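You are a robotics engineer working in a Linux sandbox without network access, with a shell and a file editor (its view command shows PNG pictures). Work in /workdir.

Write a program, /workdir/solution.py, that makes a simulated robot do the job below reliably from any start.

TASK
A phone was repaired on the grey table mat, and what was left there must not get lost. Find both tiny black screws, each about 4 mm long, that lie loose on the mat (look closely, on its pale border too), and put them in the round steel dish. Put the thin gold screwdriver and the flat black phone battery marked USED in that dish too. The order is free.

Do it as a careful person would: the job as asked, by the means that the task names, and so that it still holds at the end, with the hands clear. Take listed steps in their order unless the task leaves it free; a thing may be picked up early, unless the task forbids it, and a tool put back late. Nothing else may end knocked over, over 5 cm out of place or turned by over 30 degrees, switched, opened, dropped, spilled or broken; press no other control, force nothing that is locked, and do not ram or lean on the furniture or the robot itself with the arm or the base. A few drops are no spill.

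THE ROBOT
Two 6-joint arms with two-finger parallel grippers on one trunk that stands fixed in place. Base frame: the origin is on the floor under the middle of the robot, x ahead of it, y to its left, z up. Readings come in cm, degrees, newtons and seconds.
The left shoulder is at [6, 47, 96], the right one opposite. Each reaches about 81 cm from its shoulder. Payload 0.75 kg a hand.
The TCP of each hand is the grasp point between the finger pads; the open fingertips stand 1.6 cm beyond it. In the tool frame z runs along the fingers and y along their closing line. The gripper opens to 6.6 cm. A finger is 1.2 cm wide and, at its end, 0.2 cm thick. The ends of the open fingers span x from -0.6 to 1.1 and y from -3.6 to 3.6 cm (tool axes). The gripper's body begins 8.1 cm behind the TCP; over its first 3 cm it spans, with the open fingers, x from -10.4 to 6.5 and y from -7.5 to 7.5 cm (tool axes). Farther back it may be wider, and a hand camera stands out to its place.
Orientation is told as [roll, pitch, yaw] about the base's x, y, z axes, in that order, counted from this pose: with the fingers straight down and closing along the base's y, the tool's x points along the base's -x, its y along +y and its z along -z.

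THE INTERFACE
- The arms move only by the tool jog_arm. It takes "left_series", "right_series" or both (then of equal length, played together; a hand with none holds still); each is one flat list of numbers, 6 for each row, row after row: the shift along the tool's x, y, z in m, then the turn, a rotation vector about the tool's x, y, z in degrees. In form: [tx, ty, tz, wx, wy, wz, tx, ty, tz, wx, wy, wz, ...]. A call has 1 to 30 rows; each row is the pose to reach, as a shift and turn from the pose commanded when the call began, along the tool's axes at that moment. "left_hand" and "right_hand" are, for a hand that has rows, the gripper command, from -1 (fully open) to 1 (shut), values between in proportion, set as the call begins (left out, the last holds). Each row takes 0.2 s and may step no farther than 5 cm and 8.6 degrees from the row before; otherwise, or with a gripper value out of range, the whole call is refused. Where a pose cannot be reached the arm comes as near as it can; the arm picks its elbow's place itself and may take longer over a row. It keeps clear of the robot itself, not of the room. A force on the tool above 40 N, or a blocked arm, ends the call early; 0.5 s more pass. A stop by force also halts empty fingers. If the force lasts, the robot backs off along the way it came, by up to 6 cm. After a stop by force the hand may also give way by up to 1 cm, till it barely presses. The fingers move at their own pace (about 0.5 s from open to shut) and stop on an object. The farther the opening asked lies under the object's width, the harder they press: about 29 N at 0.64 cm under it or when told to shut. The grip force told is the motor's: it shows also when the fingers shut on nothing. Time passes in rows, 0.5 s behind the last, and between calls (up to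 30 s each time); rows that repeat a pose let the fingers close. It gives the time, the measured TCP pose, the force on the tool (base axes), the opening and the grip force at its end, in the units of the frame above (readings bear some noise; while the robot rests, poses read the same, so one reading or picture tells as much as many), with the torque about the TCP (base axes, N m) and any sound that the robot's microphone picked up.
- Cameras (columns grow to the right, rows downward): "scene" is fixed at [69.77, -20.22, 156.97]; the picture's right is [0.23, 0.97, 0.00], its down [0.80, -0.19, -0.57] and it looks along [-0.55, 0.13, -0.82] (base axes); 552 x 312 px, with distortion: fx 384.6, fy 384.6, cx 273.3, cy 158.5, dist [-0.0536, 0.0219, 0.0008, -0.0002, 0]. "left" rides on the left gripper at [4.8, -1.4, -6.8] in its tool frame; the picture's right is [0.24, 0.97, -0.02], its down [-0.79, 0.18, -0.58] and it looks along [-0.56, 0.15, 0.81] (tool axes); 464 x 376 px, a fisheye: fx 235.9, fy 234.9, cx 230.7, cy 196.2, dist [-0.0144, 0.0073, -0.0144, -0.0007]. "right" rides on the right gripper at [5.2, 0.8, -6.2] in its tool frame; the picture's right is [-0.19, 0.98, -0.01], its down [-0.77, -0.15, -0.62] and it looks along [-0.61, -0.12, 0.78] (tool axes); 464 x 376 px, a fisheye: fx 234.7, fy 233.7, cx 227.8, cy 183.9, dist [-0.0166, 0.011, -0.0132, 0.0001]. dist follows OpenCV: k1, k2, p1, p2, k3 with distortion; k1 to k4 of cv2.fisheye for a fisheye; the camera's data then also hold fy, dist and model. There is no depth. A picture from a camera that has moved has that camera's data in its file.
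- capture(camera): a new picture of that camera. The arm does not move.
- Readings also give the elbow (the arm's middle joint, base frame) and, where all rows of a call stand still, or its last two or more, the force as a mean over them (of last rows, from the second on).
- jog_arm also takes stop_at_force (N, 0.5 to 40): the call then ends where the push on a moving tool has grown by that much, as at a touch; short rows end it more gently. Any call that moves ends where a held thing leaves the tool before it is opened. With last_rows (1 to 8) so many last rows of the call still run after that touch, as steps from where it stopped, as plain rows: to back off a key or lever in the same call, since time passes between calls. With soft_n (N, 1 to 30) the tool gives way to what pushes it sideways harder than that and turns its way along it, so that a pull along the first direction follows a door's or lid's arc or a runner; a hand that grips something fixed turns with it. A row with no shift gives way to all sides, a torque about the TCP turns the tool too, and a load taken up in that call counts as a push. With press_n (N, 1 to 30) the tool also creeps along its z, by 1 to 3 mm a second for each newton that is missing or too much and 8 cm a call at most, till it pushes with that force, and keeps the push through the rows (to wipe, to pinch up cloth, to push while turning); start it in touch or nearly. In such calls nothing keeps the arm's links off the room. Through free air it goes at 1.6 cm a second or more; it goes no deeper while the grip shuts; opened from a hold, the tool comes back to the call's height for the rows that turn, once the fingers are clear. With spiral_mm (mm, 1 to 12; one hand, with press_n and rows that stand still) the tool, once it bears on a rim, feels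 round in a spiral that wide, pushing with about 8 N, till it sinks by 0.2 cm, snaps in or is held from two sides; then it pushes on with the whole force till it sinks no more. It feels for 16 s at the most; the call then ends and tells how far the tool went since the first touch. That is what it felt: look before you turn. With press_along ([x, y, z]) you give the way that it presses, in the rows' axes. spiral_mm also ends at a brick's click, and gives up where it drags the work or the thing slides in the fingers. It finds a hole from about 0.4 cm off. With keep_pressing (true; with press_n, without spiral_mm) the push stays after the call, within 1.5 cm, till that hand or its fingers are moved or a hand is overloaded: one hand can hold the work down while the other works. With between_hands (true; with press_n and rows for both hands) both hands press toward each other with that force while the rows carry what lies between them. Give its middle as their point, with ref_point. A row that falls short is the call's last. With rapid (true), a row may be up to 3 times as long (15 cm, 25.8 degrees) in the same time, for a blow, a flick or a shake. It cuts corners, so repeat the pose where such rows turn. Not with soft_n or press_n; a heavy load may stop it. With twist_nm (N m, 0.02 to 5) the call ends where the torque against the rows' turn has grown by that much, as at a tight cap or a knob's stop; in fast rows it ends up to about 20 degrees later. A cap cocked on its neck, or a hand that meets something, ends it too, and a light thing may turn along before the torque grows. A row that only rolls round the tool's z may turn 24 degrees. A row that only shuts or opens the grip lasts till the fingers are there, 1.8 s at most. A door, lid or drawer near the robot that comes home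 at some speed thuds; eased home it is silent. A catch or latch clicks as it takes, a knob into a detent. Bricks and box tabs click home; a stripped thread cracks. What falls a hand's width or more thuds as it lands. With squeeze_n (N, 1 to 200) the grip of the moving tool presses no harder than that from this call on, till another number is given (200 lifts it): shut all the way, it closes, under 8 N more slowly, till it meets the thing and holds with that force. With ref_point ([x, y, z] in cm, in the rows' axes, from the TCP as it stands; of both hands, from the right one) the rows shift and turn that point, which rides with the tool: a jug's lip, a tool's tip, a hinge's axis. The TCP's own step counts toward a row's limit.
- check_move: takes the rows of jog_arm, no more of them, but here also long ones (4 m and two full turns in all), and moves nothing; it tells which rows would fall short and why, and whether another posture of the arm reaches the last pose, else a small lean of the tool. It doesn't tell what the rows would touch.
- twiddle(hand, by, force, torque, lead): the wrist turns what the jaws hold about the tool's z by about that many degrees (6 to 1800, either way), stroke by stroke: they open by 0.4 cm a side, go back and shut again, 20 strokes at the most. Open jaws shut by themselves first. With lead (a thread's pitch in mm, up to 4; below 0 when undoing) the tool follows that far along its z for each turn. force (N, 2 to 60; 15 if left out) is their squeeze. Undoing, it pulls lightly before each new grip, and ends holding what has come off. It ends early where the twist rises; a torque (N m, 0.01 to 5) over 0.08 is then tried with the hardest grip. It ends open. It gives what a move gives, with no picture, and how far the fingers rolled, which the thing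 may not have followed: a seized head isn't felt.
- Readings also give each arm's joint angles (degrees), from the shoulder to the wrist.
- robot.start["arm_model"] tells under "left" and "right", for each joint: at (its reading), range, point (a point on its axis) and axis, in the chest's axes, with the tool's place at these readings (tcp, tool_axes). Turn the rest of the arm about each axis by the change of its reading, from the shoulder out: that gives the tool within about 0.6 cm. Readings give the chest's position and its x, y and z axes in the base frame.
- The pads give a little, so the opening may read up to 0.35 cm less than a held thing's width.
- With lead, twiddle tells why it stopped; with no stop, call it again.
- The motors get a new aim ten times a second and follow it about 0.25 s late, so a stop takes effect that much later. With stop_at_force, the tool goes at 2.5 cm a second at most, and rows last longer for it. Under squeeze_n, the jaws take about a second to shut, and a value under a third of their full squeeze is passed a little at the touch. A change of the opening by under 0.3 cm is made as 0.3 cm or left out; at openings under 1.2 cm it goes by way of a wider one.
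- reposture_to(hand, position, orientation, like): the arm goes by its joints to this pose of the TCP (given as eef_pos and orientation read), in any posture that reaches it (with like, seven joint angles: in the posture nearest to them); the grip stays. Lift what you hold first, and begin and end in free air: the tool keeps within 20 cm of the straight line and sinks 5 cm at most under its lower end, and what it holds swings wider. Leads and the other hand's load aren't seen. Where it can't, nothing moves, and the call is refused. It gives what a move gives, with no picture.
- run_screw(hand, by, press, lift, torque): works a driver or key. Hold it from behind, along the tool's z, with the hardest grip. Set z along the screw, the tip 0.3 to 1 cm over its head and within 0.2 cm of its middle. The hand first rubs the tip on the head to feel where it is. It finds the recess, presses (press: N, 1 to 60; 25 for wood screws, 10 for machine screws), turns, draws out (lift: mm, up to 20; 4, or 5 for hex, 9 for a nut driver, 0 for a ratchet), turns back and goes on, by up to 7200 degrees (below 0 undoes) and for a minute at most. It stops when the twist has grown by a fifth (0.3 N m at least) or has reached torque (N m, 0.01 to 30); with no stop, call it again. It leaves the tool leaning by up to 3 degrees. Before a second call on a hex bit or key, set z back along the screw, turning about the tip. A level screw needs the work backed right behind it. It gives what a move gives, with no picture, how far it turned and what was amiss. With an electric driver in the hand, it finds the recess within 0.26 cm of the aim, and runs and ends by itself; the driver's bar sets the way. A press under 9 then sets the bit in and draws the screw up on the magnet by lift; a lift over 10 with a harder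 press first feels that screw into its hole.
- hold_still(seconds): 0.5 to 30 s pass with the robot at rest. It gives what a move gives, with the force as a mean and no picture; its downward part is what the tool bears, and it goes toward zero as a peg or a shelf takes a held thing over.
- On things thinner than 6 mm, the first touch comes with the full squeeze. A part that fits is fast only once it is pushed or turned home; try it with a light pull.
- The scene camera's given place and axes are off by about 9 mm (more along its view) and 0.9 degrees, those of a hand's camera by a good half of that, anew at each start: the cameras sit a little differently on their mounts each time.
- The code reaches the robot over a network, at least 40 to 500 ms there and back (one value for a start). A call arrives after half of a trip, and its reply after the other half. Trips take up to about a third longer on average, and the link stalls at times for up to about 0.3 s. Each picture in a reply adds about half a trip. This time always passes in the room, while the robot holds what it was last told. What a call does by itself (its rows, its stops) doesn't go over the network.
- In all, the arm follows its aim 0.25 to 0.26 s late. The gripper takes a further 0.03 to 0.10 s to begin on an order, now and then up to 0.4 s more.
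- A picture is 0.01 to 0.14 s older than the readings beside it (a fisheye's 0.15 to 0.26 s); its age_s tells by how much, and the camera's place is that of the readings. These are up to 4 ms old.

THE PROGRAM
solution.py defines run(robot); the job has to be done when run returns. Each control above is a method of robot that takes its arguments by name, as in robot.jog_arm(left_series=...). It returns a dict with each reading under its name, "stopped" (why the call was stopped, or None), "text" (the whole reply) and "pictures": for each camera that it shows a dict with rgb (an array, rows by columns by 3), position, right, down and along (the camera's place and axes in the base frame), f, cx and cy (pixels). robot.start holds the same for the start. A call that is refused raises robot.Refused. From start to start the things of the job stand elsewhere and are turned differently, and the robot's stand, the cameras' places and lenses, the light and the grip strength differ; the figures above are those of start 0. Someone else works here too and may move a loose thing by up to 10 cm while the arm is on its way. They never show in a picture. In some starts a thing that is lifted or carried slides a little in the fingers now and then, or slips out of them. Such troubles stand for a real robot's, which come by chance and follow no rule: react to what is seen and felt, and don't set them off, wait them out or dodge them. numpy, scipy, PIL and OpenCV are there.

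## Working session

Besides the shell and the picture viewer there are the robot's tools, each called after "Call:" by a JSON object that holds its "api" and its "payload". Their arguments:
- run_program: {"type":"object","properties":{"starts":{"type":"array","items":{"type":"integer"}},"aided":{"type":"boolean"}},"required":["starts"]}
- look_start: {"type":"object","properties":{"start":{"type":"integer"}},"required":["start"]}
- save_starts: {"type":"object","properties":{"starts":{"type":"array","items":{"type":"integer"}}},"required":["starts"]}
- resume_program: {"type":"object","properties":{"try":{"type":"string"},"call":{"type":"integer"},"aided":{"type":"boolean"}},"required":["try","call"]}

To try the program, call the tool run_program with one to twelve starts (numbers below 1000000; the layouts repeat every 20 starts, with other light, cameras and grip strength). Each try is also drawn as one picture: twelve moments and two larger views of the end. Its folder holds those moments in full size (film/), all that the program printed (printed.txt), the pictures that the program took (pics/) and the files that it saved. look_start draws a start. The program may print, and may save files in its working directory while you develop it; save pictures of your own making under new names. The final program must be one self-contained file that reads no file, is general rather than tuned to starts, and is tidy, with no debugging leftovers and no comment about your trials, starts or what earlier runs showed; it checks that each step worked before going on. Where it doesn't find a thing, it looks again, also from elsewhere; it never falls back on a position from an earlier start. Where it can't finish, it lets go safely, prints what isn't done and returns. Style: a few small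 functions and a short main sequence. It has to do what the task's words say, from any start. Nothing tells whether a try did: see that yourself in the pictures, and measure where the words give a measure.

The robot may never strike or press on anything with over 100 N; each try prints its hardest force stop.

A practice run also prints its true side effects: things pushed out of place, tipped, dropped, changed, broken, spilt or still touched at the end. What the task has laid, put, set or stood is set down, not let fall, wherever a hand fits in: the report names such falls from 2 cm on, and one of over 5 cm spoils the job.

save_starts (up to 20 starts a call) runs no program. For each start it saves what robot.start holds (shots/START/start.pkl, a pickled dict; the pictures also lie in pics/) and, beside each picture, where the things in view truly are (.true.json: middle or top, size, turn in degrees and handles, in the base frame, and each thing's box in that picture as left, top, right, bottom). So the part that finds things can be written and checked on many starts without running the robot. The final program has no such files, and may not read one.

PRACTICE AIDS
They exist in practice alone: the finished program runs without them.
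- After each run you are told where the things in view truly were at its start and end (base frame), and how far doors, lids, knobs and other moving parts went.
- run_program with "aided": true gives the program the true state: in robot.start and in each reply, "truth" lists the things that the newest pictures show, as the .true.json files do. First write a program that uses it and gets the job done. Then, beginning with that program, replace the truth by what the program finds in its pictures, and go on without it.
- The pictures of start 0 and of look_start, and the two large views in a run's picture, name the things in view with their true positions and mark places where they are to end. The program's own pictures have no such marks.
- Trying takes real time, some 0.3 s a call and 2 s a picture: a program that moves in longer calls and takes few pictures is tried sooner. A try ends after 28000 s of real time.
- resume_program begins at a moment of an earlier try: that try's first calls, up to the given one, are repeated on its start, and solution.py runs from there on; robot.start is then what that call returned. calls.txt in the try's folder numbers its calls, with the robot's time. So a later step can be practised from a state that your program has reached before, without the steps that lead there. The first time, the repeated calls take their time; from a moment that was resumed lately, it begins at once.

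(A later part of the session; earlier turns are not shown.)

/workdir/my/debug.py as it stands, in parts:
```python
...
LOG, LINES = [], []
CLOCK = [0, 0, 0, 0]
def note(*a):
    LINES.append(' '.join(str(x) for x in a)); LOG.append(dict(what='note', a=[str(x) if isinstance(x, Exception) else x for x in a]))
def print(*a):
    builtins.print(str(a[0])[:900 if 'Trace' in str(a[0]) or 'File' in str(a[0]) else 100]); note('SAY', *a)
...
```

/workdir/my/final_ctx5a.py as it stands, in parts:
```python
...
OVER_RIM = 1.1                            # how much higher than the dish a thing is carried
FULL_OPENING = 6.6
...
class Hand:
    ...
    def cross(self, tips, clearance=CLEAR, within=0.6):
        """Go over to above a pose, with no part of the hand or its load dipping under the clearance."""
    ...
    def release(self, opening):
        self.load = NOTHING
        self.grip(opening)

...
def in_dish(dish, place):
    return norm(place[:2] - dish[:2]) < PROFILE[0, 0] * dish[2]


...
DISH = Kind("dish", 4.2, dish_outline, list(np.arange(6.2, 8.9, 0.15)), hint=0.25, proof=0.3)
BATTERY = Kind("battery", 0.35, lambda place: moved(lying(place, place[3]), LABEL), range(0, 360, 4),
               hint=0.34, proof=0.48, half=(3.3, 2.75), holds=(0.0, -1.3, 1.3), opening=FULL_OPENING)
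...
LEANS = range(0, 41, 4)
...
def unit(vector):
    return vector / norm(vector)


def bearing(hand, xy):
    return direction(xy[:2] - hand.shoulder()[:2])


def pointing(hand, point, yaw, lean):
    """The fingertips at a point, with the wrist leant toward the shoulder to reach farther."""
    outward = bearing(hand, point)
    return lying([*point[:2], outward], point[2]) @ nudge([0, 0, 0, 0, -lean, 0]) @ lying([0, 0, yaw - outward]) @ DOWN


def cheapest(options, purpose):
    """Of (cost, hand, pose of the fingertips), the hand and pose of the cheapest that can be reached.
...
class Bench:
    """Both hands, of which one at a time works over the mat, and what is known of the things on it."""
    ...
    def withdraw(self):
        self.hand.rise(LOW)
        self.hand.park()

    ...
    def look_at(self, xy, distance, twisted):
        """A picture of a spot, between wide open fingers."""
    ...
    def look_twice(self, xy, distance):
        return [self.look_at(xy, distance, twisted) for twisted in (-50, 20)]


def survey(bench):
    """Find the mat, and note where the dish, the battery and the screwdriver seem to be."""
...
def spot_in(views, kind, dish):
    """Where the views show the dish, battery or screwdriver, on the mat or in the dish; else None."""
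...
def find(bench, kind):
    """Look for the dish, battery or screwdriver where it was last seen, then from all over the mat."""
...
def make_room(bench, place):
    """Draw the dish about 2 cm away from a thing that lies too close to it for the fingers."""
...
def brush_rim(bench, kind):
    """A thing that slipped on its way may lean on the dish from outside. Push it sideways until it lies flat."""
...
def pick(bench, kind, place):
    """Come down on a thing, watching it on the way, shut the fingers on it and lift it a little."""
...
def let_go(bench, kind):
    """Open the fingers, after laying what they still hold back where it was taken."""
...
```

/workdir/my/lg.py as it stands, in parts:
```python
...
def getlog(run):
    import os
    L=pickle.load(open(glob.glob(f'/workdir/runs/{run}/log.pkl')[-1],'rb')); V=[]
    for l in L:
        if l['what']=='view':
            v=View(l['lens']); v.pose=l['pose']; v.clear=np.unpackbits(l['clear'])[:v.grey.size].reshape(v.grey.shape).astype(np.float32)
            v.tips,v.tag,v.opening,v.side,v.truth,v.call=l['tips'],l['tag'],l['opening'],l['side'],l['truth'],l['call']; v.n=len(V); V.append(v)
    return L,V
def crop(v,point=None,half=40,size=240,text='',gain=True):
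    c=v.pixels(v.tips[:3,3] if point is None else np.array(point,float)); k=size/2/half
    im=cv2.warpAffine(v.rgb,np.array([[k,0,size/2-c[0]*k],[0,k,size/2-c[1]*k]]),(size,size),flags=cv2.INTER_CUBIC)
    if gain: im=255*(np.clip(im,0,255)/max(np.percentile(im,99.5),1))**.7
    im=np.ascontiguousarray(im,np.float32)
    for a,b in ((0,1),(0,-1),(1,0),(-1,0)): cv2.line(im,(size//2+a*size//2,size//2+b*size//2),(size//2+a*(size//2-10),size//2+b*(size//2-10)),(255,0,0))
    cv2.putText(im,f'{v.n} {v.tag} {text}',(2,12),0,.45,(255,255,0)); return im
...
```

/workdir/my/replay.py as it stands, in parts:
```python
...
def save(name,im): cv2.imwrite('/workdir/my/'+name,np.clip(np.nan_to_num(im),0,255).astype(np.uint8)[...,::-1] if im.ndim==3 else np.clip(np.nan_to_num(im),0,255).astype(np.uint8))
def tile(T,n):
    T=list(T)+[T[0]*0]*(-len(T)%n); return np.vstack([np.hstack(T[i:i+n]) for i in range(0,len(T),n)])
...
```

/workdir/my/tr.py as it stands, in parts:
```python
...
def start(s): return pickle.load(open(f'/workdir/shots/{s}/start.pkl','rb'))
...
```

View /workdir/my/a.png

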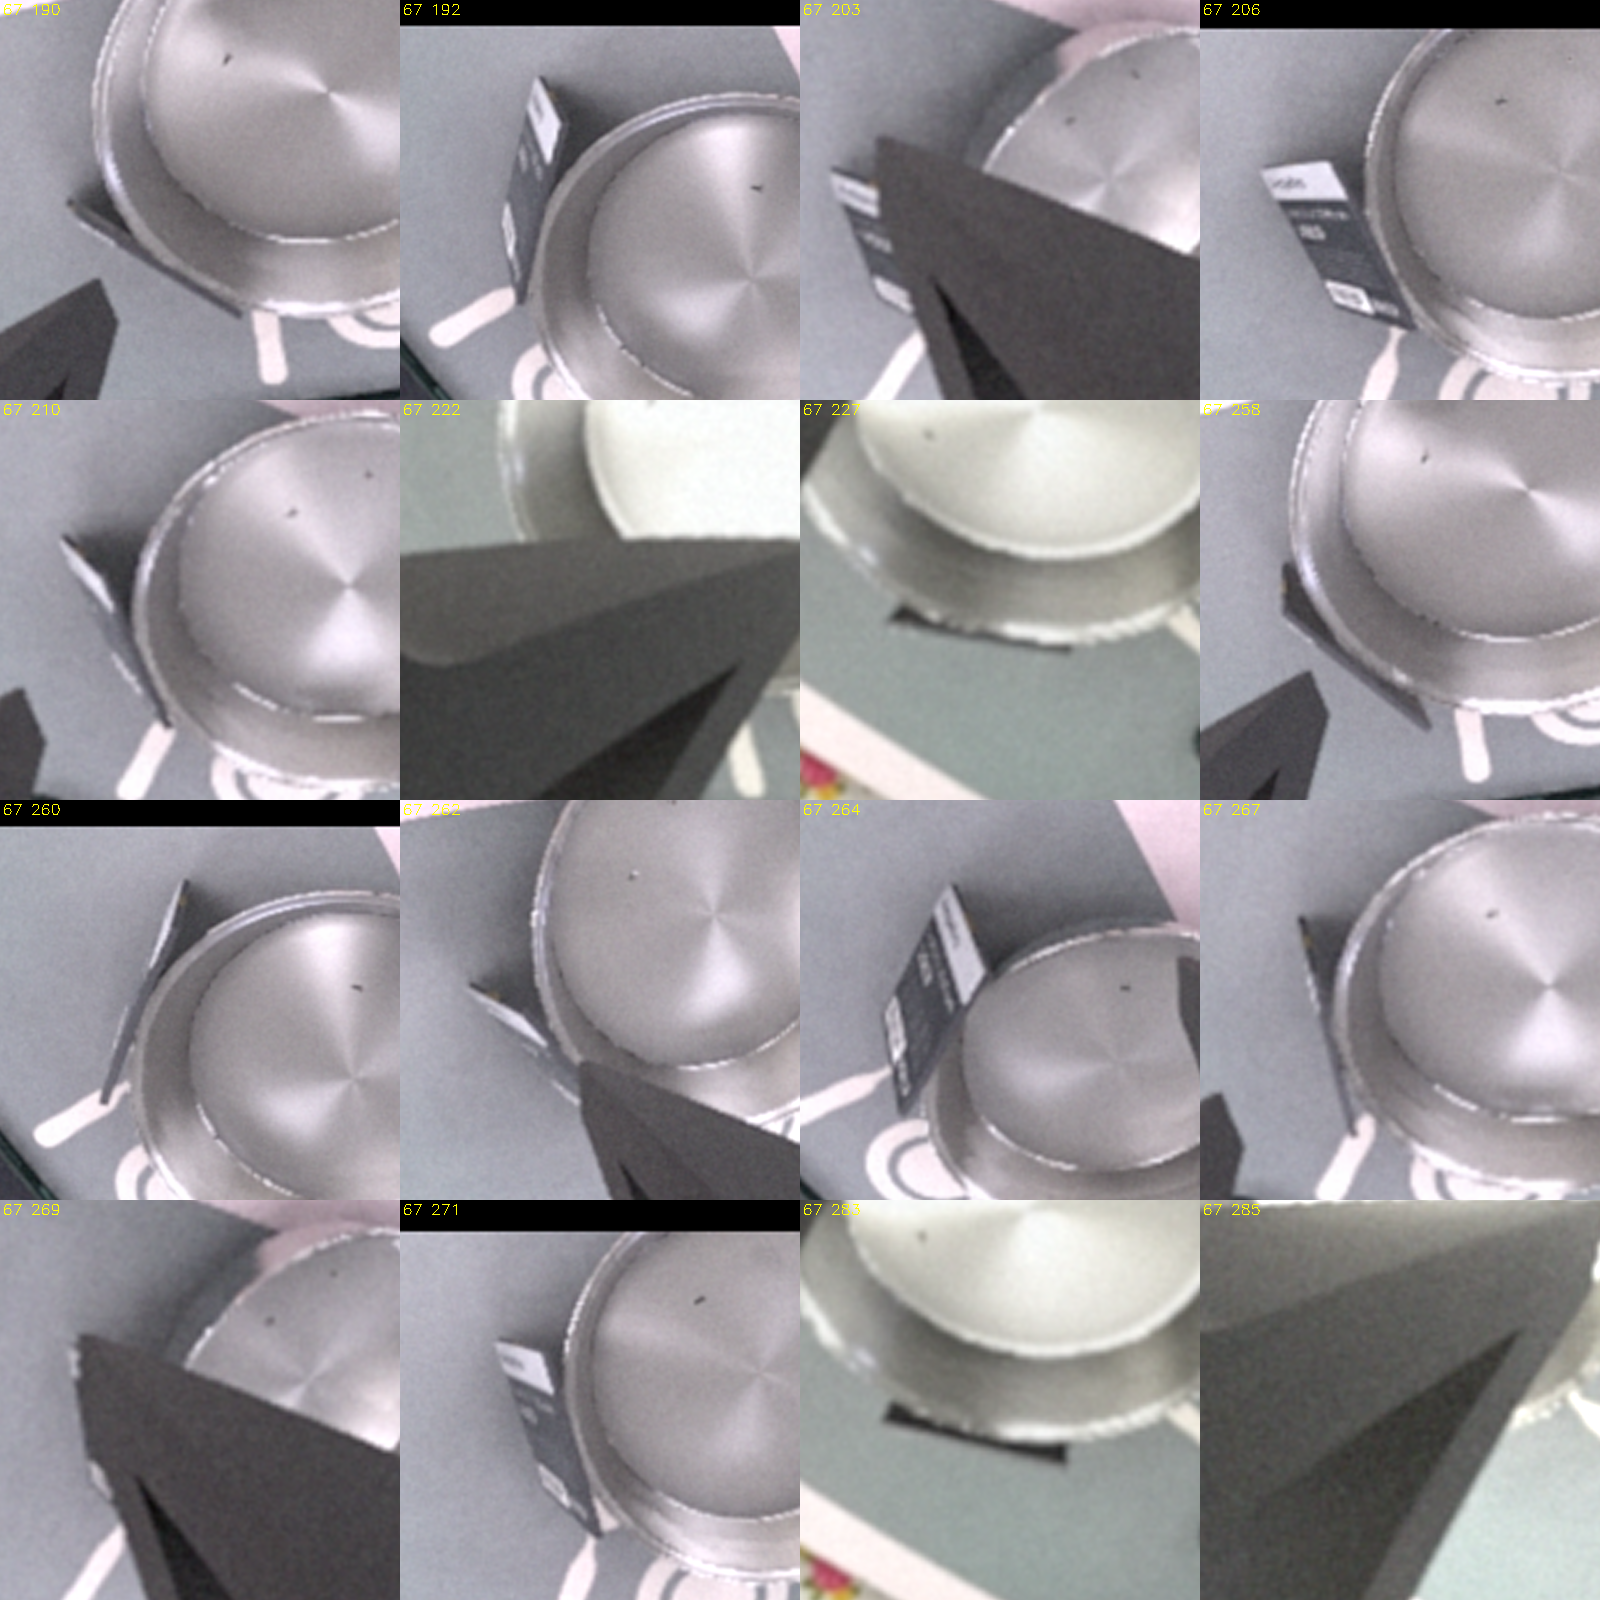

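View /workdir/runs/025_start67/film.png

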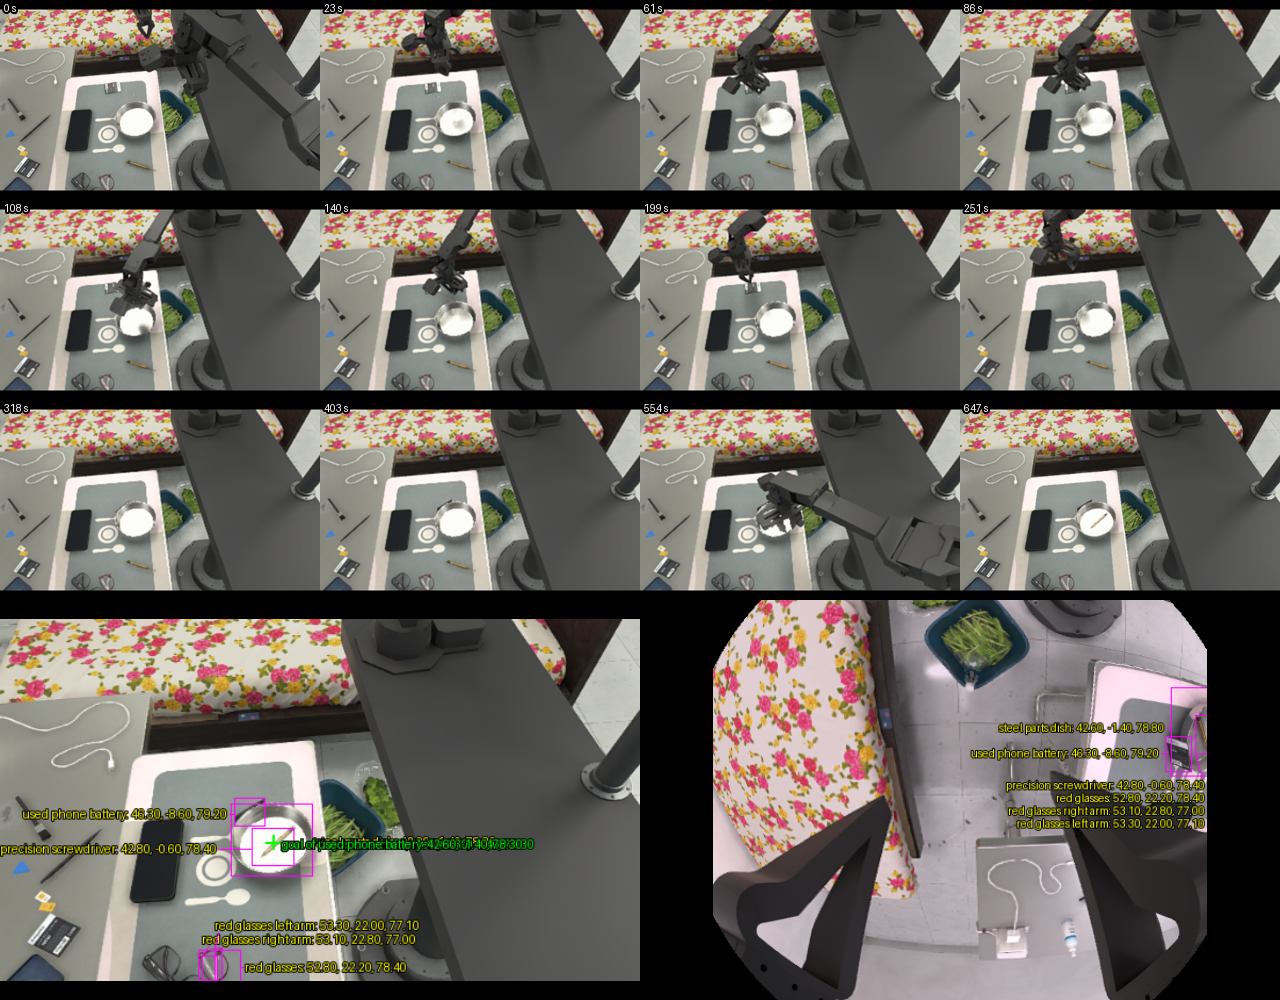

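```bash
cd /workdir && cat my/x1.py; echo ------; cat my/debug.py; echo ------; cat build.sh; echo -----; cat my/sub.py; echo ----; cat my/lg.py; echo ----; cat my/end.py; grep -n '# dev' src/*.py | cut -c1-170
```

```text
# dev experiment: let the battery / screwdriver fall at the rim, to practise the recovery
_put = put
DROPS = {'battery': [2.0, 0.8, 3.0], 'screwdriver': [2.0]}
def state(name):
    return [(t['centre'], t.get('tilt')) for t in CLOCK[1] or [] if name in t['name'] and 'new' not in t['name'].lower()]
def put(bench, kind):
    if not DROPS[kind.name]: return _put(bench, kind)
    hand, dish = bench.hand, bench.dish
    tips = bench.taken_at.copy(); tips[:2, 3] = dish[:2] + (dish[2] + DROPS[kind.name].pop(0)) * unit(tips[:2, 3] - dish[:2])
    hand.cross(tips, dish[3] + OVER_RIM)
    hand.release(kind.opening); hand.look(); LOG[-1]['tag'] = 'drop'; note('DROP', kind.name, state(kind.name), state('dish'))
    raise Slipped('dropped')
def _run(robot):
    bench = Bench(robot); survey(bench)
    for kind in (BATTERY, DRIVER):
        for _ in range(2):
            if stow(bench, kind): break
    finale(bench); bench.withdraw()
------


# ======== dev only
import pickle, traceback, builtins
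LOG, LINES = [], []
CLOCK = [0, 0, 0, 0]
def note(*a):
    LINES.append(' '.join(str(x) for x in a)); LOG.append(dict(what='note', a=[str(x) if isinstance(x, Exception) else x for x in a]))
def print(*a):
    builtins.print(str(a[0])[:900 if 'Trace' in str(a[0]) or 'File' in str(a[0]) else 100]); note('SAY', *a)
def finale(bench):
    for twisted in (-60, 30):
        bench.look_at(bench.dish, LOW + 1, twisted); LOG[-1]['tag'] = 'end'
    note('END', bench.dish.round(2), [(bench.dish[:2] + s).round(2) for s in bench.screws])
_look, _command, _run = Hand.look, Hand.command, run
def look(self):
    before = self.tips(); v = _look(self); n = sum(l['what'] == 'view' for l in LOG)
    LINES.append(f'  view{n} call{CLOCK[0]} {self.side} m{v.matched} corr {(self.tips() - before)[:3, 3].round(2)} ff {self.fingers_found}')
    LOG.append(dict(what='view', lens=v.lens, pose=v.pose, clear=np.packbits(v.clear > 0), tips=self.tips(), opening=self.opening, side=self.side, tag='', call=CLOCK[0], truth=CLOCK[1]))
    return v
def command(self, path, **o):
    try: _command(self, path, **o)
    finally:
        t = self.tips()
        LINES.append(f'    call{CLOCK[0]} t{CLOCK[3]:.0f} {self.side[0]} n{len(path)} {t[:3, 3].round(2)} tilt {np.degrees(np.arccos(min(1, -t[2, 2]))):.0f} lag {(self.aim - self.joints).round(2)} el {self.joints[2]:.0f} fz {self.push} F {norm(CLOCK[2][self.side + "_ft_force"]):.0f} op {self.opening} {"G" if o else ""}')
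Hand.look, Hand.command = look, command
class Spy:
    def __init__(s, r): s.r = r
    def __getattr__(s, k):
        f = getattr(s.r, k)
        if k in ('start', 'Refused'): return f
        def call(**a):
            CLOCK[0] += 1
            try: out = f(**a)
            except s.r.Refused as e: LINES.append(f'REFUSED {k} {e}'); raise
            CLOCK[1] = out.get('truth')
            if 'left_ft_force' in out: CLOCK[2] = out; CLOCK[3] = out['time_s']
            if out.get('stopped'): LINES.append(f'STOP {k} ' + out['stopped'][:110])
            LINES.extend('SOUND ' + l for l in out['text'].split('\n') if 'sound' in l.lower() or 'heard' in l.lower())
            return out
        return call
def run(robot):
    np.set_printoptions(suppress=True, linewidth=200)
    try: _run(Spy(robot))
    except Exception: print(traceback.format_exc()[-900:])
    finally:
        open('trace.txt', 'w').write('\n'.join(LINES) + '\n'); pickle.dump(LOG, open('log.pkl', 'wb'))
------
#!/bin/bash
cd /workdir
if [ "$1" = final ]; then cat src/*.py | grep -v '  # dev$' > solution.py
else cat src/*.py my/debug.py $1 > solution.py; fi
python3 -m pyflakes solution.py 2>/dev/null; python3 -c "import ast;ast.parse(open('/workdir/solution.py').read())"; wc -l solution.py
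cat src/*.py | grep -v '  # dev$' | awk 'length>120{print "LONG: " $0}'
-----
def sub(p,*pairs):
    p='/workdir/src/'+p; s=open(p).read()
    for a,b in pairs:
        assert s.count(a)==1,(p,a); s=s.replace(a,b)
    open(p,'w').write(s)
----
from replay import *
def getlog(run):
    import os
    L=pickle.load(open(glob.glob(f'/workdir/runs/{run}/log.pkl')[-1],'rb')); V=[]
    for l in L:
        if l['what']=='view':
            v=View(l['lens']); v.pose=l['pose']; v.clear=np.unpackbits(l['clear'])[:v.grey.size].reshape(v.grey.shape).astype(np.float32)
            v.tips,v.tag,v.opening,v.side,v.truth,v.call=l['tips'],l['tag'],l['opening'],l['side'],l['truth'],l['call']; v.n=len(V); V.append(v)
    return L,V
def crop(v,point=None,half=40,size=240,text='',gain=True):
    c=v.pixels(v.tips[:3,3] if point is None else np.array(point,float)); k=size/2/half
    im=cv2.warpAffine(v.rgb,np.array([[k,0,size/2-c[0]*k],[0,k,size/2-c[1]*k]]),(size,size),flags=cv2.INTER_CUBIC)
    if gain: im=255*(np.clip(im,0,255)/max(np.percentile(im,99.5),1))**.7
    im=np.ascontiguousarray(im,np.float32)
    for a,b in ((0,1),(0,-1),(1,0),(-1,0)): cv2.line(im,(size//2+a*size//2,size//2+b*size//2),(size//2+a*(size//2-10),size//2+b*(size//2-10)),(255,0,0))
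    cv2.putText(im,f'{v.n} {v.tag} {text}',(2,12),0,.45,(255,255,0)); return im
if __name__=='__main__':
    import sys
    L,V=getlog(sys.argv[1])
    save('a.png',tile([cv2.putText(V[int(i)].rgb.copy(),i,(2,14),0,.5,(255,255,0)) for i in sys.argv[2:]],3))
----
from lg import *
import sys,os,re
T=[]
for d in sorted(glob.glob(f'/workdir/runs/{sys.argv[1]}_*'),key=lambda d:int(d.split('start')[1])):
    run=os.path.basename(d); L,V=getlog(run); N=[l['a'] for l in L if l['what']=='note']; txt=open(d+'/trace.txt').read()
    F=max(int(x) for x in re.findall(r' F (\d+)',txt)); sw=[a[2] for a in N if a[0]=='sweep']
    sh=lambda k:min([a[4]/max(a[5],.4) for a in N if a[0]=='sight' and a[1]==k][2:]+[9])
    print(run[4:],'views',len(V),'F',F,'sweep',len(sw),[round(float(x),2) for x in sw if x>1.1],'speck',min([a[3] for a in N if a[0]=='speck' and a[1]>1]+[99]),'held',[a[2] for a in N if a[0]=='HELD'],
      'aim %.2f'%max([abs(a[2][:3]).max() for a in N if a[0]=='AIM']+[0]),'down %.2f'%max([abs(a[2][:3]).max() for a in N if a[0]=='DOWN']+[0]),'share %.2f %.2f %.2f'%(sh('dish'),sh('battery'),sh('screwdriver')),'DISH'*any(a[0][:4]=='DISH' for a in N),'SOUND'*('SOUND' in txt),'REFUSED'*('REFUSED' in txt))
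    E=[a for a in N if a[0]=='END']
    if E:
        dish,S=E[0][1],E[0][2]; g=Grid(dish[:2]-7.5,dish[:2]+7.499,.05); z=dish_floor(dish)+.1
        for v in [v for v in V if v.tag=='end']:
            v.clear[:]=1; im=np.nan_to_num(v.from_above(v.rgb,g,z)); im=np.ascontiguousarray(255*(im/np.percentile(im,99))**.7,np.float32)
            for s in S: cv2.circle(im,tuple(int(x) for x in ((s-g.low)/g.cell)[::-1]),14,(255,0,0))
            T.append(cv2.putText(im,run[9:],(2,14),0,.5,(255,255,0)))
if T: save('a.png',tile(T,4) if len(T)<=8 else cv2.resize(tile(T,6),None,fx=.8,fy=.8,interpolation=cv2.INTER_AREA))
src/c_hand.py:117:        view.matched = fit.matched.sum()  # dev
src/d_things.py:53:    note("sight", kind.name, len(views), place.round(2), seen.mean().round(2), shown.mean().round(2))  # dev
src/d_things.py:68:    note("locate", kind.name, len(views), xy.round(1), round(score, 2))  # dev
src/d_things.py:111:    note("speck", len(views), round(peak, 3), round(peak / (0.005 + contrast[(off > 0.55) & (off < 0.9)].max()), 2), xy.round(2))  # dev
src/f_job.py:104:            note("sweep", len(stations), round(score, 2), xy.round(1))  # dev
src/f_job.py:110:                note("again", round(score, 2), xy.round(2))  # dev
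src/f_job.py:128:    note("sweep dish", round(score, 2), xy.round(1))  # dev
src/f_job.py:158:    note("DISH shifted", bench.dish.round(2))  # dev
src/f_job.py:197:    note("AIM", kind.name, twist(inv(lying(place) @ inv(grasp)) @ hand.tips()).round(2))  # dev
src/f_job.py:212:    note("HELD", kind.name, hand.opening)  # dev
src/f_job.py:225:    note("DOWN", kind.name, twist(inv(tips) @ hand.tips()).round(2), hand.opening)  # dev
src/f_job.py:234:    note("PLACED", kind.name, thing[:3, 3].round(2), None if seen is None else seen.round(2))  # dev
src/f_job.py:292:        finale(bench)  # dev
```

```bash
cd /workdir && cp -r src my/src_ctx5 && cat > my/x5.py <<'E'
# dev experiment: let the battery fall at the rim at several offsets; draw the dish away, brush, look
def state(name):
    return [(t['centre']) for t in CLOCK[1] or [] if name in t['name'] and 'new' not in t['name'].lower()]
def shot(bench, xy, tag):
    bench.look_at(xy, 11, -10); LOG[-1]['tag'] = tag; LOG[-1]['xy'] = xy
    note('STATE', tag, state('used phone'), state('dish'))
def quick(bench, kind):
    last = bench.last_seen[kind.name]
    place = spot_in(bench.look_twice(last, 13), kind, bench.dish)
    return place
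def _run(robot):
    bench = Bench(robot); survey(bench)
    bench.dish = find(bench, DISH); place = find(bench, BATTERY); home = bench.dish.copy(); out = unit(place[:2] - home[:2])
    jit = (robot.start['left_eef_pos'][0] * 100 % 10) / 25
    for off in np.array([2.4, 1.7, 1.1, 0.6, 0.2, -0.2, -0.6, -1.0]) + jit:
        try:
            pick(bench, BATTERY, place)
            hand, dish = bench.hand, bench.dish
            tips = cheapest(((0, hand, pointing(hand, np.r_[dish[:2] + (dish[2] + off) * out, 3], bearing(hand, dish) + (off * 977) % 120 - 60, lean)) for lean in LEANS), 'x')[1]
            hand.cross(tips, dish[3] + OVER_RIM, within=0.3)
            real = norm(hand.tips()[:2, 3] - dish[:2]) - dish[2]
            hand.release(FULL_OPENING); xy = dish[:2] + (dish[2] + 1) * out
            bench.taken_at[:2, 3] = dish[:2] + 20 * out
            shot(bench, xy, f'drop {real:.1f}')
            bench.last_seen['battery'] = xy
            place = quick(bench, BATTERY)
            if place is None:
                bench.dish_shift *= 0
                make_room(bench, bench.taken_at[:2, 3]); shot(bench, xy, 'drawn')
                brush_rim(bench, BATTERY); shot(bench, xy, 'brushed')
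                bench.dish = find(bench, DISH)
                place = quick(bench, BATTERY)
                if place is None: print('lost at', round(real, 1)); break
                if not in_dish(bench.dish, place):
                    pick(bench, BATTERY, place)
                    bench.taken_at[:2, 3] = home[:2] + (home[2] + 8) * out
                    let_go(bench, BATTERY); bench.last_seen['battery'] = bench.taken_at[:2, 3]
                    make_room(bench, 2 * bench.dish - home)
                    place = quick(bench, BATTERY)
            if place is None or in_dish(bench.dish, place): print('end at', round(real, 1)); break
        except Trouble as trouble:
            print(trouble); let_go(bench, BATTERY); bench.dish = find(bench, DISH); place = find(bench, BATTERY)
    bench.withdraw()
E
./build.sh my/x5.py
```

```text
1180 solution.py
```

Call:
{"api": "run_program", "payload": {"starts": [7,27,1,12], "aided": true}}

```text
start 7: the program ran to its end; ended at 328 s after 153 calls; force stops 0; side effects: old battery was dropped, not set down; used phone battery was let fall 5 cm into its place; picture: runs/026_start7/film.png
truly, at the start (base frame, cm): steel parts dish middle [42.6, -1.5, 78.8], turned 140.0 degrees; precision screwdriver middle [42.8, 15.4, 76.9], turned 61.0 degrees; used phone battery middle [50.7, -20.7, 76.7], turned 92.0 degrees; screwdriver swivel cap middle [47.6, 12.8, 76.9], turned to 0.0 degrees (shut 0.0, open 360.0); table mat middle [52.7, 1.2, 76.4], turned -94.0 degrees; red glasses middle [52.8, 22.2, 78.4], turned -63.0 degrees; red glasses left arm middle [53.3, 22.0, 77.1], turned to -0.0 degrees (shut 0.0, open 84.0); red glasses right arm middle [53.1, 22.8, 77.0], turned to -0.0 degrees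 (shut 0.0, open 84.0); black glasses middle [60.0, 20.1, 78.4], turned -50.0 degrees; black glasses left arm middle [60.6, 20.0, 77.1], turned to -0.0 degrees (shut 0.0, open 84.0); black glasses right arm middle [60.2, 20.8, 77.0], turned to -0.0 degrees (shut 0.0, open 84.0); green phone middle [64.0, -2.9, 77.0], turned 174.0 degrees
truly, at the end (base frame, cm): steel parts dish middle [41.1, 0.7, 78.8], turned 139.0 degrees; precision screwdriver middle [42.8, 15.4, 76.9], turned 61.0 degrees; used phone battery middle [47.0, -9.5, 76.7], turned 124.0 degrees; red glasses middle [52.8, 22.2, 78.3], turned -63.0 degrees; red glasses right arm middle [53.1, 22.8, 76.9], turned to -0.0 degrees (shut 0.0, open 84.0); red glasses left arm middle [53.3, 22.0, 77.1], turned to -0.0 degrees (shut 0.0, open 84.0)
truly, parts that move: screwdriver swivel cap turns from 0 (shut) to 360 (open) degrees: 0 at the start, 0 to 0 on the way, -0 at the end; red glasses left arm turns from 0 (shut) to 84 (open) degrees: -0 at the start, -0 to -0 on the way, -0 at the end; red glasses right arm turns from 0 (shut) to 84 (open) degrees: -0 at the start, -0 to -0 on the way, -0 at the end; black glasses left arm turns from 0 (shut) to 84 (open) degrees: -0 at the start, -0 to -0 on the way, -0 at the end; black glasses right arm turns from 0 (shut) to 84 (open) degrees: -0 at the start, -0 to -0 on the way, -0 at the end; phone volume rocker turns from 0 (shut) to 3 (open) degrees: -0 at the start, -0 to -0 on the way, 0 at the end; phone power button slides from 0 (shut) to 1 (open) mm: -0 at the start, -0 to -0 on the way, -0 at the end; glasses case lid turns from 0 (shut) to 95 (open) degrees: -0 at the start, -0 to -0 on the way, -0 at the end
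the dish is in the way and may not be shifted any farther
the dish is in the way and may not be shifted any farther
the dish is in the way and may not be shifted any farther
the dish is in the way and may not be shifted any farther
the dish is in the way and may not be shifted any farther
the dish is in the way and may not be shifted any farther
the dish is in the way and may not be shifted any farther

start 27: the program ran to its end; ended at 404 s after 225 calls; force stops 0; side effects: old battery was dropped, not set down; used phone battery was let fall 7 cm into its place; picture: runs/026_start27/film.png
truly, at the start (base frame, cm): steel parts dish middle [42.6, -1.5, 78.8], turned 140.0 degrees; precision screwdriver middle [42.8, 15.4, 76.9], turned 61.0 degrees; used phone battery middle [50.7, -20.7, 76.7], turned 92.0 degrees; table mat middle [52.7, 1.2, 76.4], turned -94.0 degrees; red glasses middle [52.8, 22.2, 78.4], turned -63.0 degrees; red glasses left arm middle [53.3, 22.0, 77.1], turned to -0.0 degrees (shut 0.0, open 84.0); red glasses right arm middle [53.1, 22.8, 77.0], turned to -0.0 degrees (shut 0.0, open 84.0); black glasses middle [60.0, 20.1, 78.4], turned -50.0 degrees; black glasses left arm middle [60.6, 20.0, 77.1], turned to -0.0 degrees (shut 0.0, open 84.0); black glasses right arm middle [60.2, 20.8, 77.0], turned to -0.0 degrees (shut 0.0, open 84.0); green phone middle [64.0, -2.9, 77.0], turned 174.0 degrees
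truly, at the end (base frame, cm): steel parts dish middle [40.6, 2.7, 78.8], turned 145.0 degrees; precision screwdriver middle [42.8, 15.4, 76.9], turned 61.0 degrees; used phone battery middle [45.8, -11.0, 76.7], turned -60.0 degrees; red glasses middle [52.8, 22.2, 78.4], turned -63.0 degrees; red glasses right arm middle [53.1, 22.8, 76.9], turned to -0.0 degrees (shut 0.0, open 84.0); red glasses left arm middle [53.3, 22.0, 77.1], turned to -0.0 degrees (shut 0.0, open 84.0)
truly, parts that move: red glasses left arm turns from 0 (shut) to 84 (open) degrees: -0 at the start, -0 to -0 on the way, -0 at the end; red glasses right arm turns from 0 (shut) to 84 (open) degrees: -0 at the start, -0 to -0 on the way, -0 at the end; black glasses left arm turns from 0 (shut) to 84 (open) degrees: -0 at the start, -0 to -0 on the way, -0 at the end; black glasses right arm turns from 0 (shut) to 84 (open) degrees: -0 at the start, -0 to -0 on the way, -0 at the end; screwdriver swivel cap turns from 0 (shut) to 360 (open) degrees: -0 at the start, -0 to -0 on the way, -0 at the end; phone volume rocker turns from 0 (shut) to 3 (open) degrees: -0 at the start, -0 to -0 on the way, 0 at the end; phone power button slides from 0 (shut) to 1 (open) mm: -0 at the start, -0 to -0 on the way, -0 at the end; glasses case lid turns from 0 (shut) to 95 (open) degrees: -0 at the start, -0 to -0 on the way, -0 at the end
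lost at

start 1: the program ran to its end; ended at 903 s after 494 calls; force stops 0; side effects: parts dish was pushed out of place; old battery was dropped, not set down; used phone battery was let fall 6 cm into its place; picture: runs/026_start1/film.png
truly, at the start (base frame, cm): steel parts dish middle [36.3, 1.0, 79.0], turned 40.0 degrees; precision screwdriver middle [34.7, 17.1, 77.4], turned 128.0 degrees; used phone battery middle [33.9, -13.4, 77.2], turned 161.0 degrees; table mat middle [44.1, 4.8, 76.9], turned -92.0 degrees; red glasses middle [43.4, 25.8, 78.8], turned -61.0 degrees; red glasses left arm middle [43.9, 25.6, 77.6], turned to -0.0 degrees (shut 0.0, open 84.0); red glasses right arm middle [43.7, 26.4, 77.4], turned to -0.0 degrees (shut 0.0, open 84.0); black glasses middle [50.7, 24.0, 78.8], turned -48.0 degrees; green phone middle [55.6, 1.2, 77.5], turned 176.0 degrees; black glasses left arm middle [51.2, 23.9, 77.6], turned to -0.0 degrees (shut 0.0, open 84.0); black glasses right arm middle [50.8, 24.7, 77.5], turned to -0.0 degrees (shut 0.0, open 84.0); black pry stick middle [71.5, -4.6, 77.1], turned -85.0 degrees
truly, at the end (base frame, cm): steel parts dish middle [37.6, 6.9, 79.0], turned 42.0 degrees; precision screwdriver middle [34.8, 17.1, 77.4], turned 128.0 degrees; used phone battery middle [34.1, -7.4, 77.2], turned 74.0 degrees; red glasses middle [43.5, 25.8, 78.8], turned -61.0 degrees; red glasses right arm middle [43.7, 26.4, 77.4], turned to -0.0 degrees (shut 0.0, open 84.0); red glasses left arm middle [43.9, 25.6, 77.6], turned to -0.0 degrees (shut 0.0, open 84.0); black glasses middle [50.7, 24.0, 78.8], turned -48.0 degrees; black glasses right arm middle [50.8, 24.7, 77.5],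 turned to -0.0 degrees (shut 0.0, open 84.0); black glasses left arm middle [51.2, 23.9, 77.6], turned to -0.0 degrees (shut 0.0, open 84.0)
truly, parts that move: red glasses left arm turns from 0 (shut) to 84 (open) degrees: -0 at the start, -0 to -0 on the way, -0 at the end; red glasses right arm turns from 0 (shut) to 84 (open) degrees: -0 at the start, -0 to -0 on the way, -0 at the end; black glasses left arm turns from 0 (shut) to 84 (open) degrees: -0 at the start, -0 to -0 on the way, -0 at the end; black glasses right arm turns from 0 (shut) to 84 (open) degrees: -0 at the start, -0 to -0 on the way, -0 at the end; screwdriver swivel cap turns from 0 (shut) to 360 (open) degrees: -0 at the start, -0 to -0 on the way, -0 at the end; phone volume rocker turns from 0 (shut) to 3 (open) degrees: 0 at the start, 0 to 0 on the way, 0 at the end; glasses case lid turns from 0 (shut) to 95 (open) degrees: -0 at the start, -0 to -0 on the way, -0 at the end; phone power button slides from 0 (shut) to 1 (open) mm: -0 at the start, -0 to -0 on the way, -0 at the end
the dish did not give way
the dish did not give way
lost at

start 12: the program ran to its end; ended at 572 s after 306 calls; force stops 0; side effects: parts dish was pushed out of place; used phone battery was let fall 3 cm into its place; picture: runs/026_start12/film.png
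truly, at the start (base frame, cm): steel parts dish middle [57.2, -49.9, 78.6], turned 59.0 degrees; precision screwdriver middle [62.6, -37.3, 76.9], turned 102.0 degrees; used phone battery middle [51.2, -64.0, 76.7], turned 154.0 degrees; table mat middle [63.9, -52.9, 76.4], turned -132.0 degrees
truly, at the end (base frame, cm): steel parts dish middle [59.7, -43.7, 78.6], turned 47.0 degrees; precision screwdriver middle [62.6, -37.3, 76.9], turned 102.0 degrees; used phone battery middle [56.5, -53.8, 76.7], turned 78.0 degrees; table mat middle [63.9, -52.9, 76.4], turned -132.0 degrees
truly, parts that move: red glasses left arm turns from 0 (shut) to 84 (open) degrees: -0 at the start, -0 to -0 on the way, -0 at the end; red glasses right arm turns from 0 (shut) to 84 (open) degrees: -0 at the start, -0 to -0 on the way, -0 at the end; black glasses left arm turns from 0 (shut) to 84 (open) degrees: -0 at the start, -0 to -0 on the way, -0 at the end; black glasses right arm turns from 0 (shut) to 84 (open) degrees: -0 at the start, -0 to -0 on the way, -0 at the end; screwdriver swivel cap turns from 0 (shut) to 360 (open) degrees: -0 at the start, -0 to -0 on the way, -0 at the end; phone volume rocker turns from 0 (shut) to 3 (open) degrees: -0 at the start, -0 to -0 on the way, 0 at the end; phone power button slides from 0 (shut) to 1 (open) mm: -0 at the start, -0 to -0 on the way, -0 at the end
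the battery is no longer where it was seen
the right hand has lost what it held
the dish is in the way and may not be shifted any farther
the dish is in the way and may not be shifted any farther
the dish is in the way and may not be shifted any farther
the dish is in the way and may not be shifted any farther
the dish is in the way and may not be shifted any farther
```

```bash
cd /workdir && cp my/final_ctx5a.py solution.py && cd my && cat > v26.py <<'E'
from lg import *
import sys,os
T=[]
for d in sorted(glob.glob(f'/workdir/runs/{sys.argv[1]}_*')):
    run=os.path.basename(d); L,V=getlog(run)
    VL=[l for l in L if l['what']=='view']
    for l in L:
        if l['what']=='note' and l['a'][0] in('STATE','SAY'): print(run[4:],*l['a'])
    for v,l in zip(V,VL):
        if 'xy' in l: T.append(crop(v,np.r_[l['xy'],1],half=110,size=230,text=run[9:]))
save('a.png',tile(T,7))
E
python3 v26.py 026 | cut -c1-150 | uniq
```

```text
start1 STATE drop 2.9 [[34.1, -9.1, 77.2]] [[36.3, 1.1, 79.0]]
start1 STATE drop 2.0 [[34.5, -10.2, 77.2]] [[36.4, 1.7, 79.0]]
start1 STATE drop 1.5 [[35.3, -8.5, 79.3]] [[36.4, 1.7, 79.0]]
start1 STATE drawn [[35.4, -7.7, 77.2]] [[36.8, 3.5, 79.0]]
start1 STATE brushed [[35.4, -7.7, 77.2]] [[36.8, 3.5, 79.0]]
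start1 SAY the dish did not give way
start1 STATE drop 1.2 [[35.8, -6.1, 79.6]] [[36.8, 3.5, 79.0]]
start1 SAY the dish did not give way
start1 STATE drop 0.6 [[36.1, -4.9, 77.2]] [[37.3, 3.7, 79.0]]
start1 STATE drop 0.4 [[36.4, -5.2, 77.2]] [[38.2, 3.7, 79.0]]
start1 STATE drop -0.1 [[34.1, -7.4, 77.2]] [[37.6, 5.1, 79.0]]
start1 STATE drawn [[34.1, -7.4, 77.2]] [[37.6, 6.9, 79.0]]
start1 STATE brushed [[34.1, -7.4, 77.2]] [[37.6, 6.9, 79.0]]
start1 SAY lost at -0.1
start12 STATE drop 2.7 [[53.2, -57.9, 76.7]] [[57.2, -49.9, 78.6]]
start12 SAY the battery is no longer where it was seen
start12 SAY the right hand has lost what it held
start12 STATE drop 0.9 [[56.2, -54.8, 79.0]] [[58.3, -47.1, 78.6]]
start12 STATE drawn [[56.5, -53.8, 76.7]] [[59.0, -45.5, 78.6]]
start12 STATE brushed [[56.5, -53.8, 76.7]] [[59.0, -45.5, 78.6]]
start12 SAY the dish is in the way and may not be shifted any farther
start27 STATE drop 2.6 [[46.8, -11.1, 76.7]] [[42.6, -1.5, 78.8]]
start27 STATE drop 1.9 [[47.0, -9.9, 76.7]] [[42.8, -1.3, 78.8]]
start27 STATE drop 1.4 [[45.8, -11.0, 76.7]] [[41.2, 0.9, 78.8]]
start27 STATE drawn [[45.8, -11.0, 76.7]] [[40.6, 2.7, 78.8]]
start27 STATE brushed [[45.8, -11.0, 76.7]] [[40.6, 2.7, 78.8]]
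start27 SAY lost at 1.4
start7 STATE drop 2.4 [[47.0, -9.5, 76.7]] [[42.6, -1.5, 78.8]]
start7 SAY the dish is in the way and may not be shifted any farther
```

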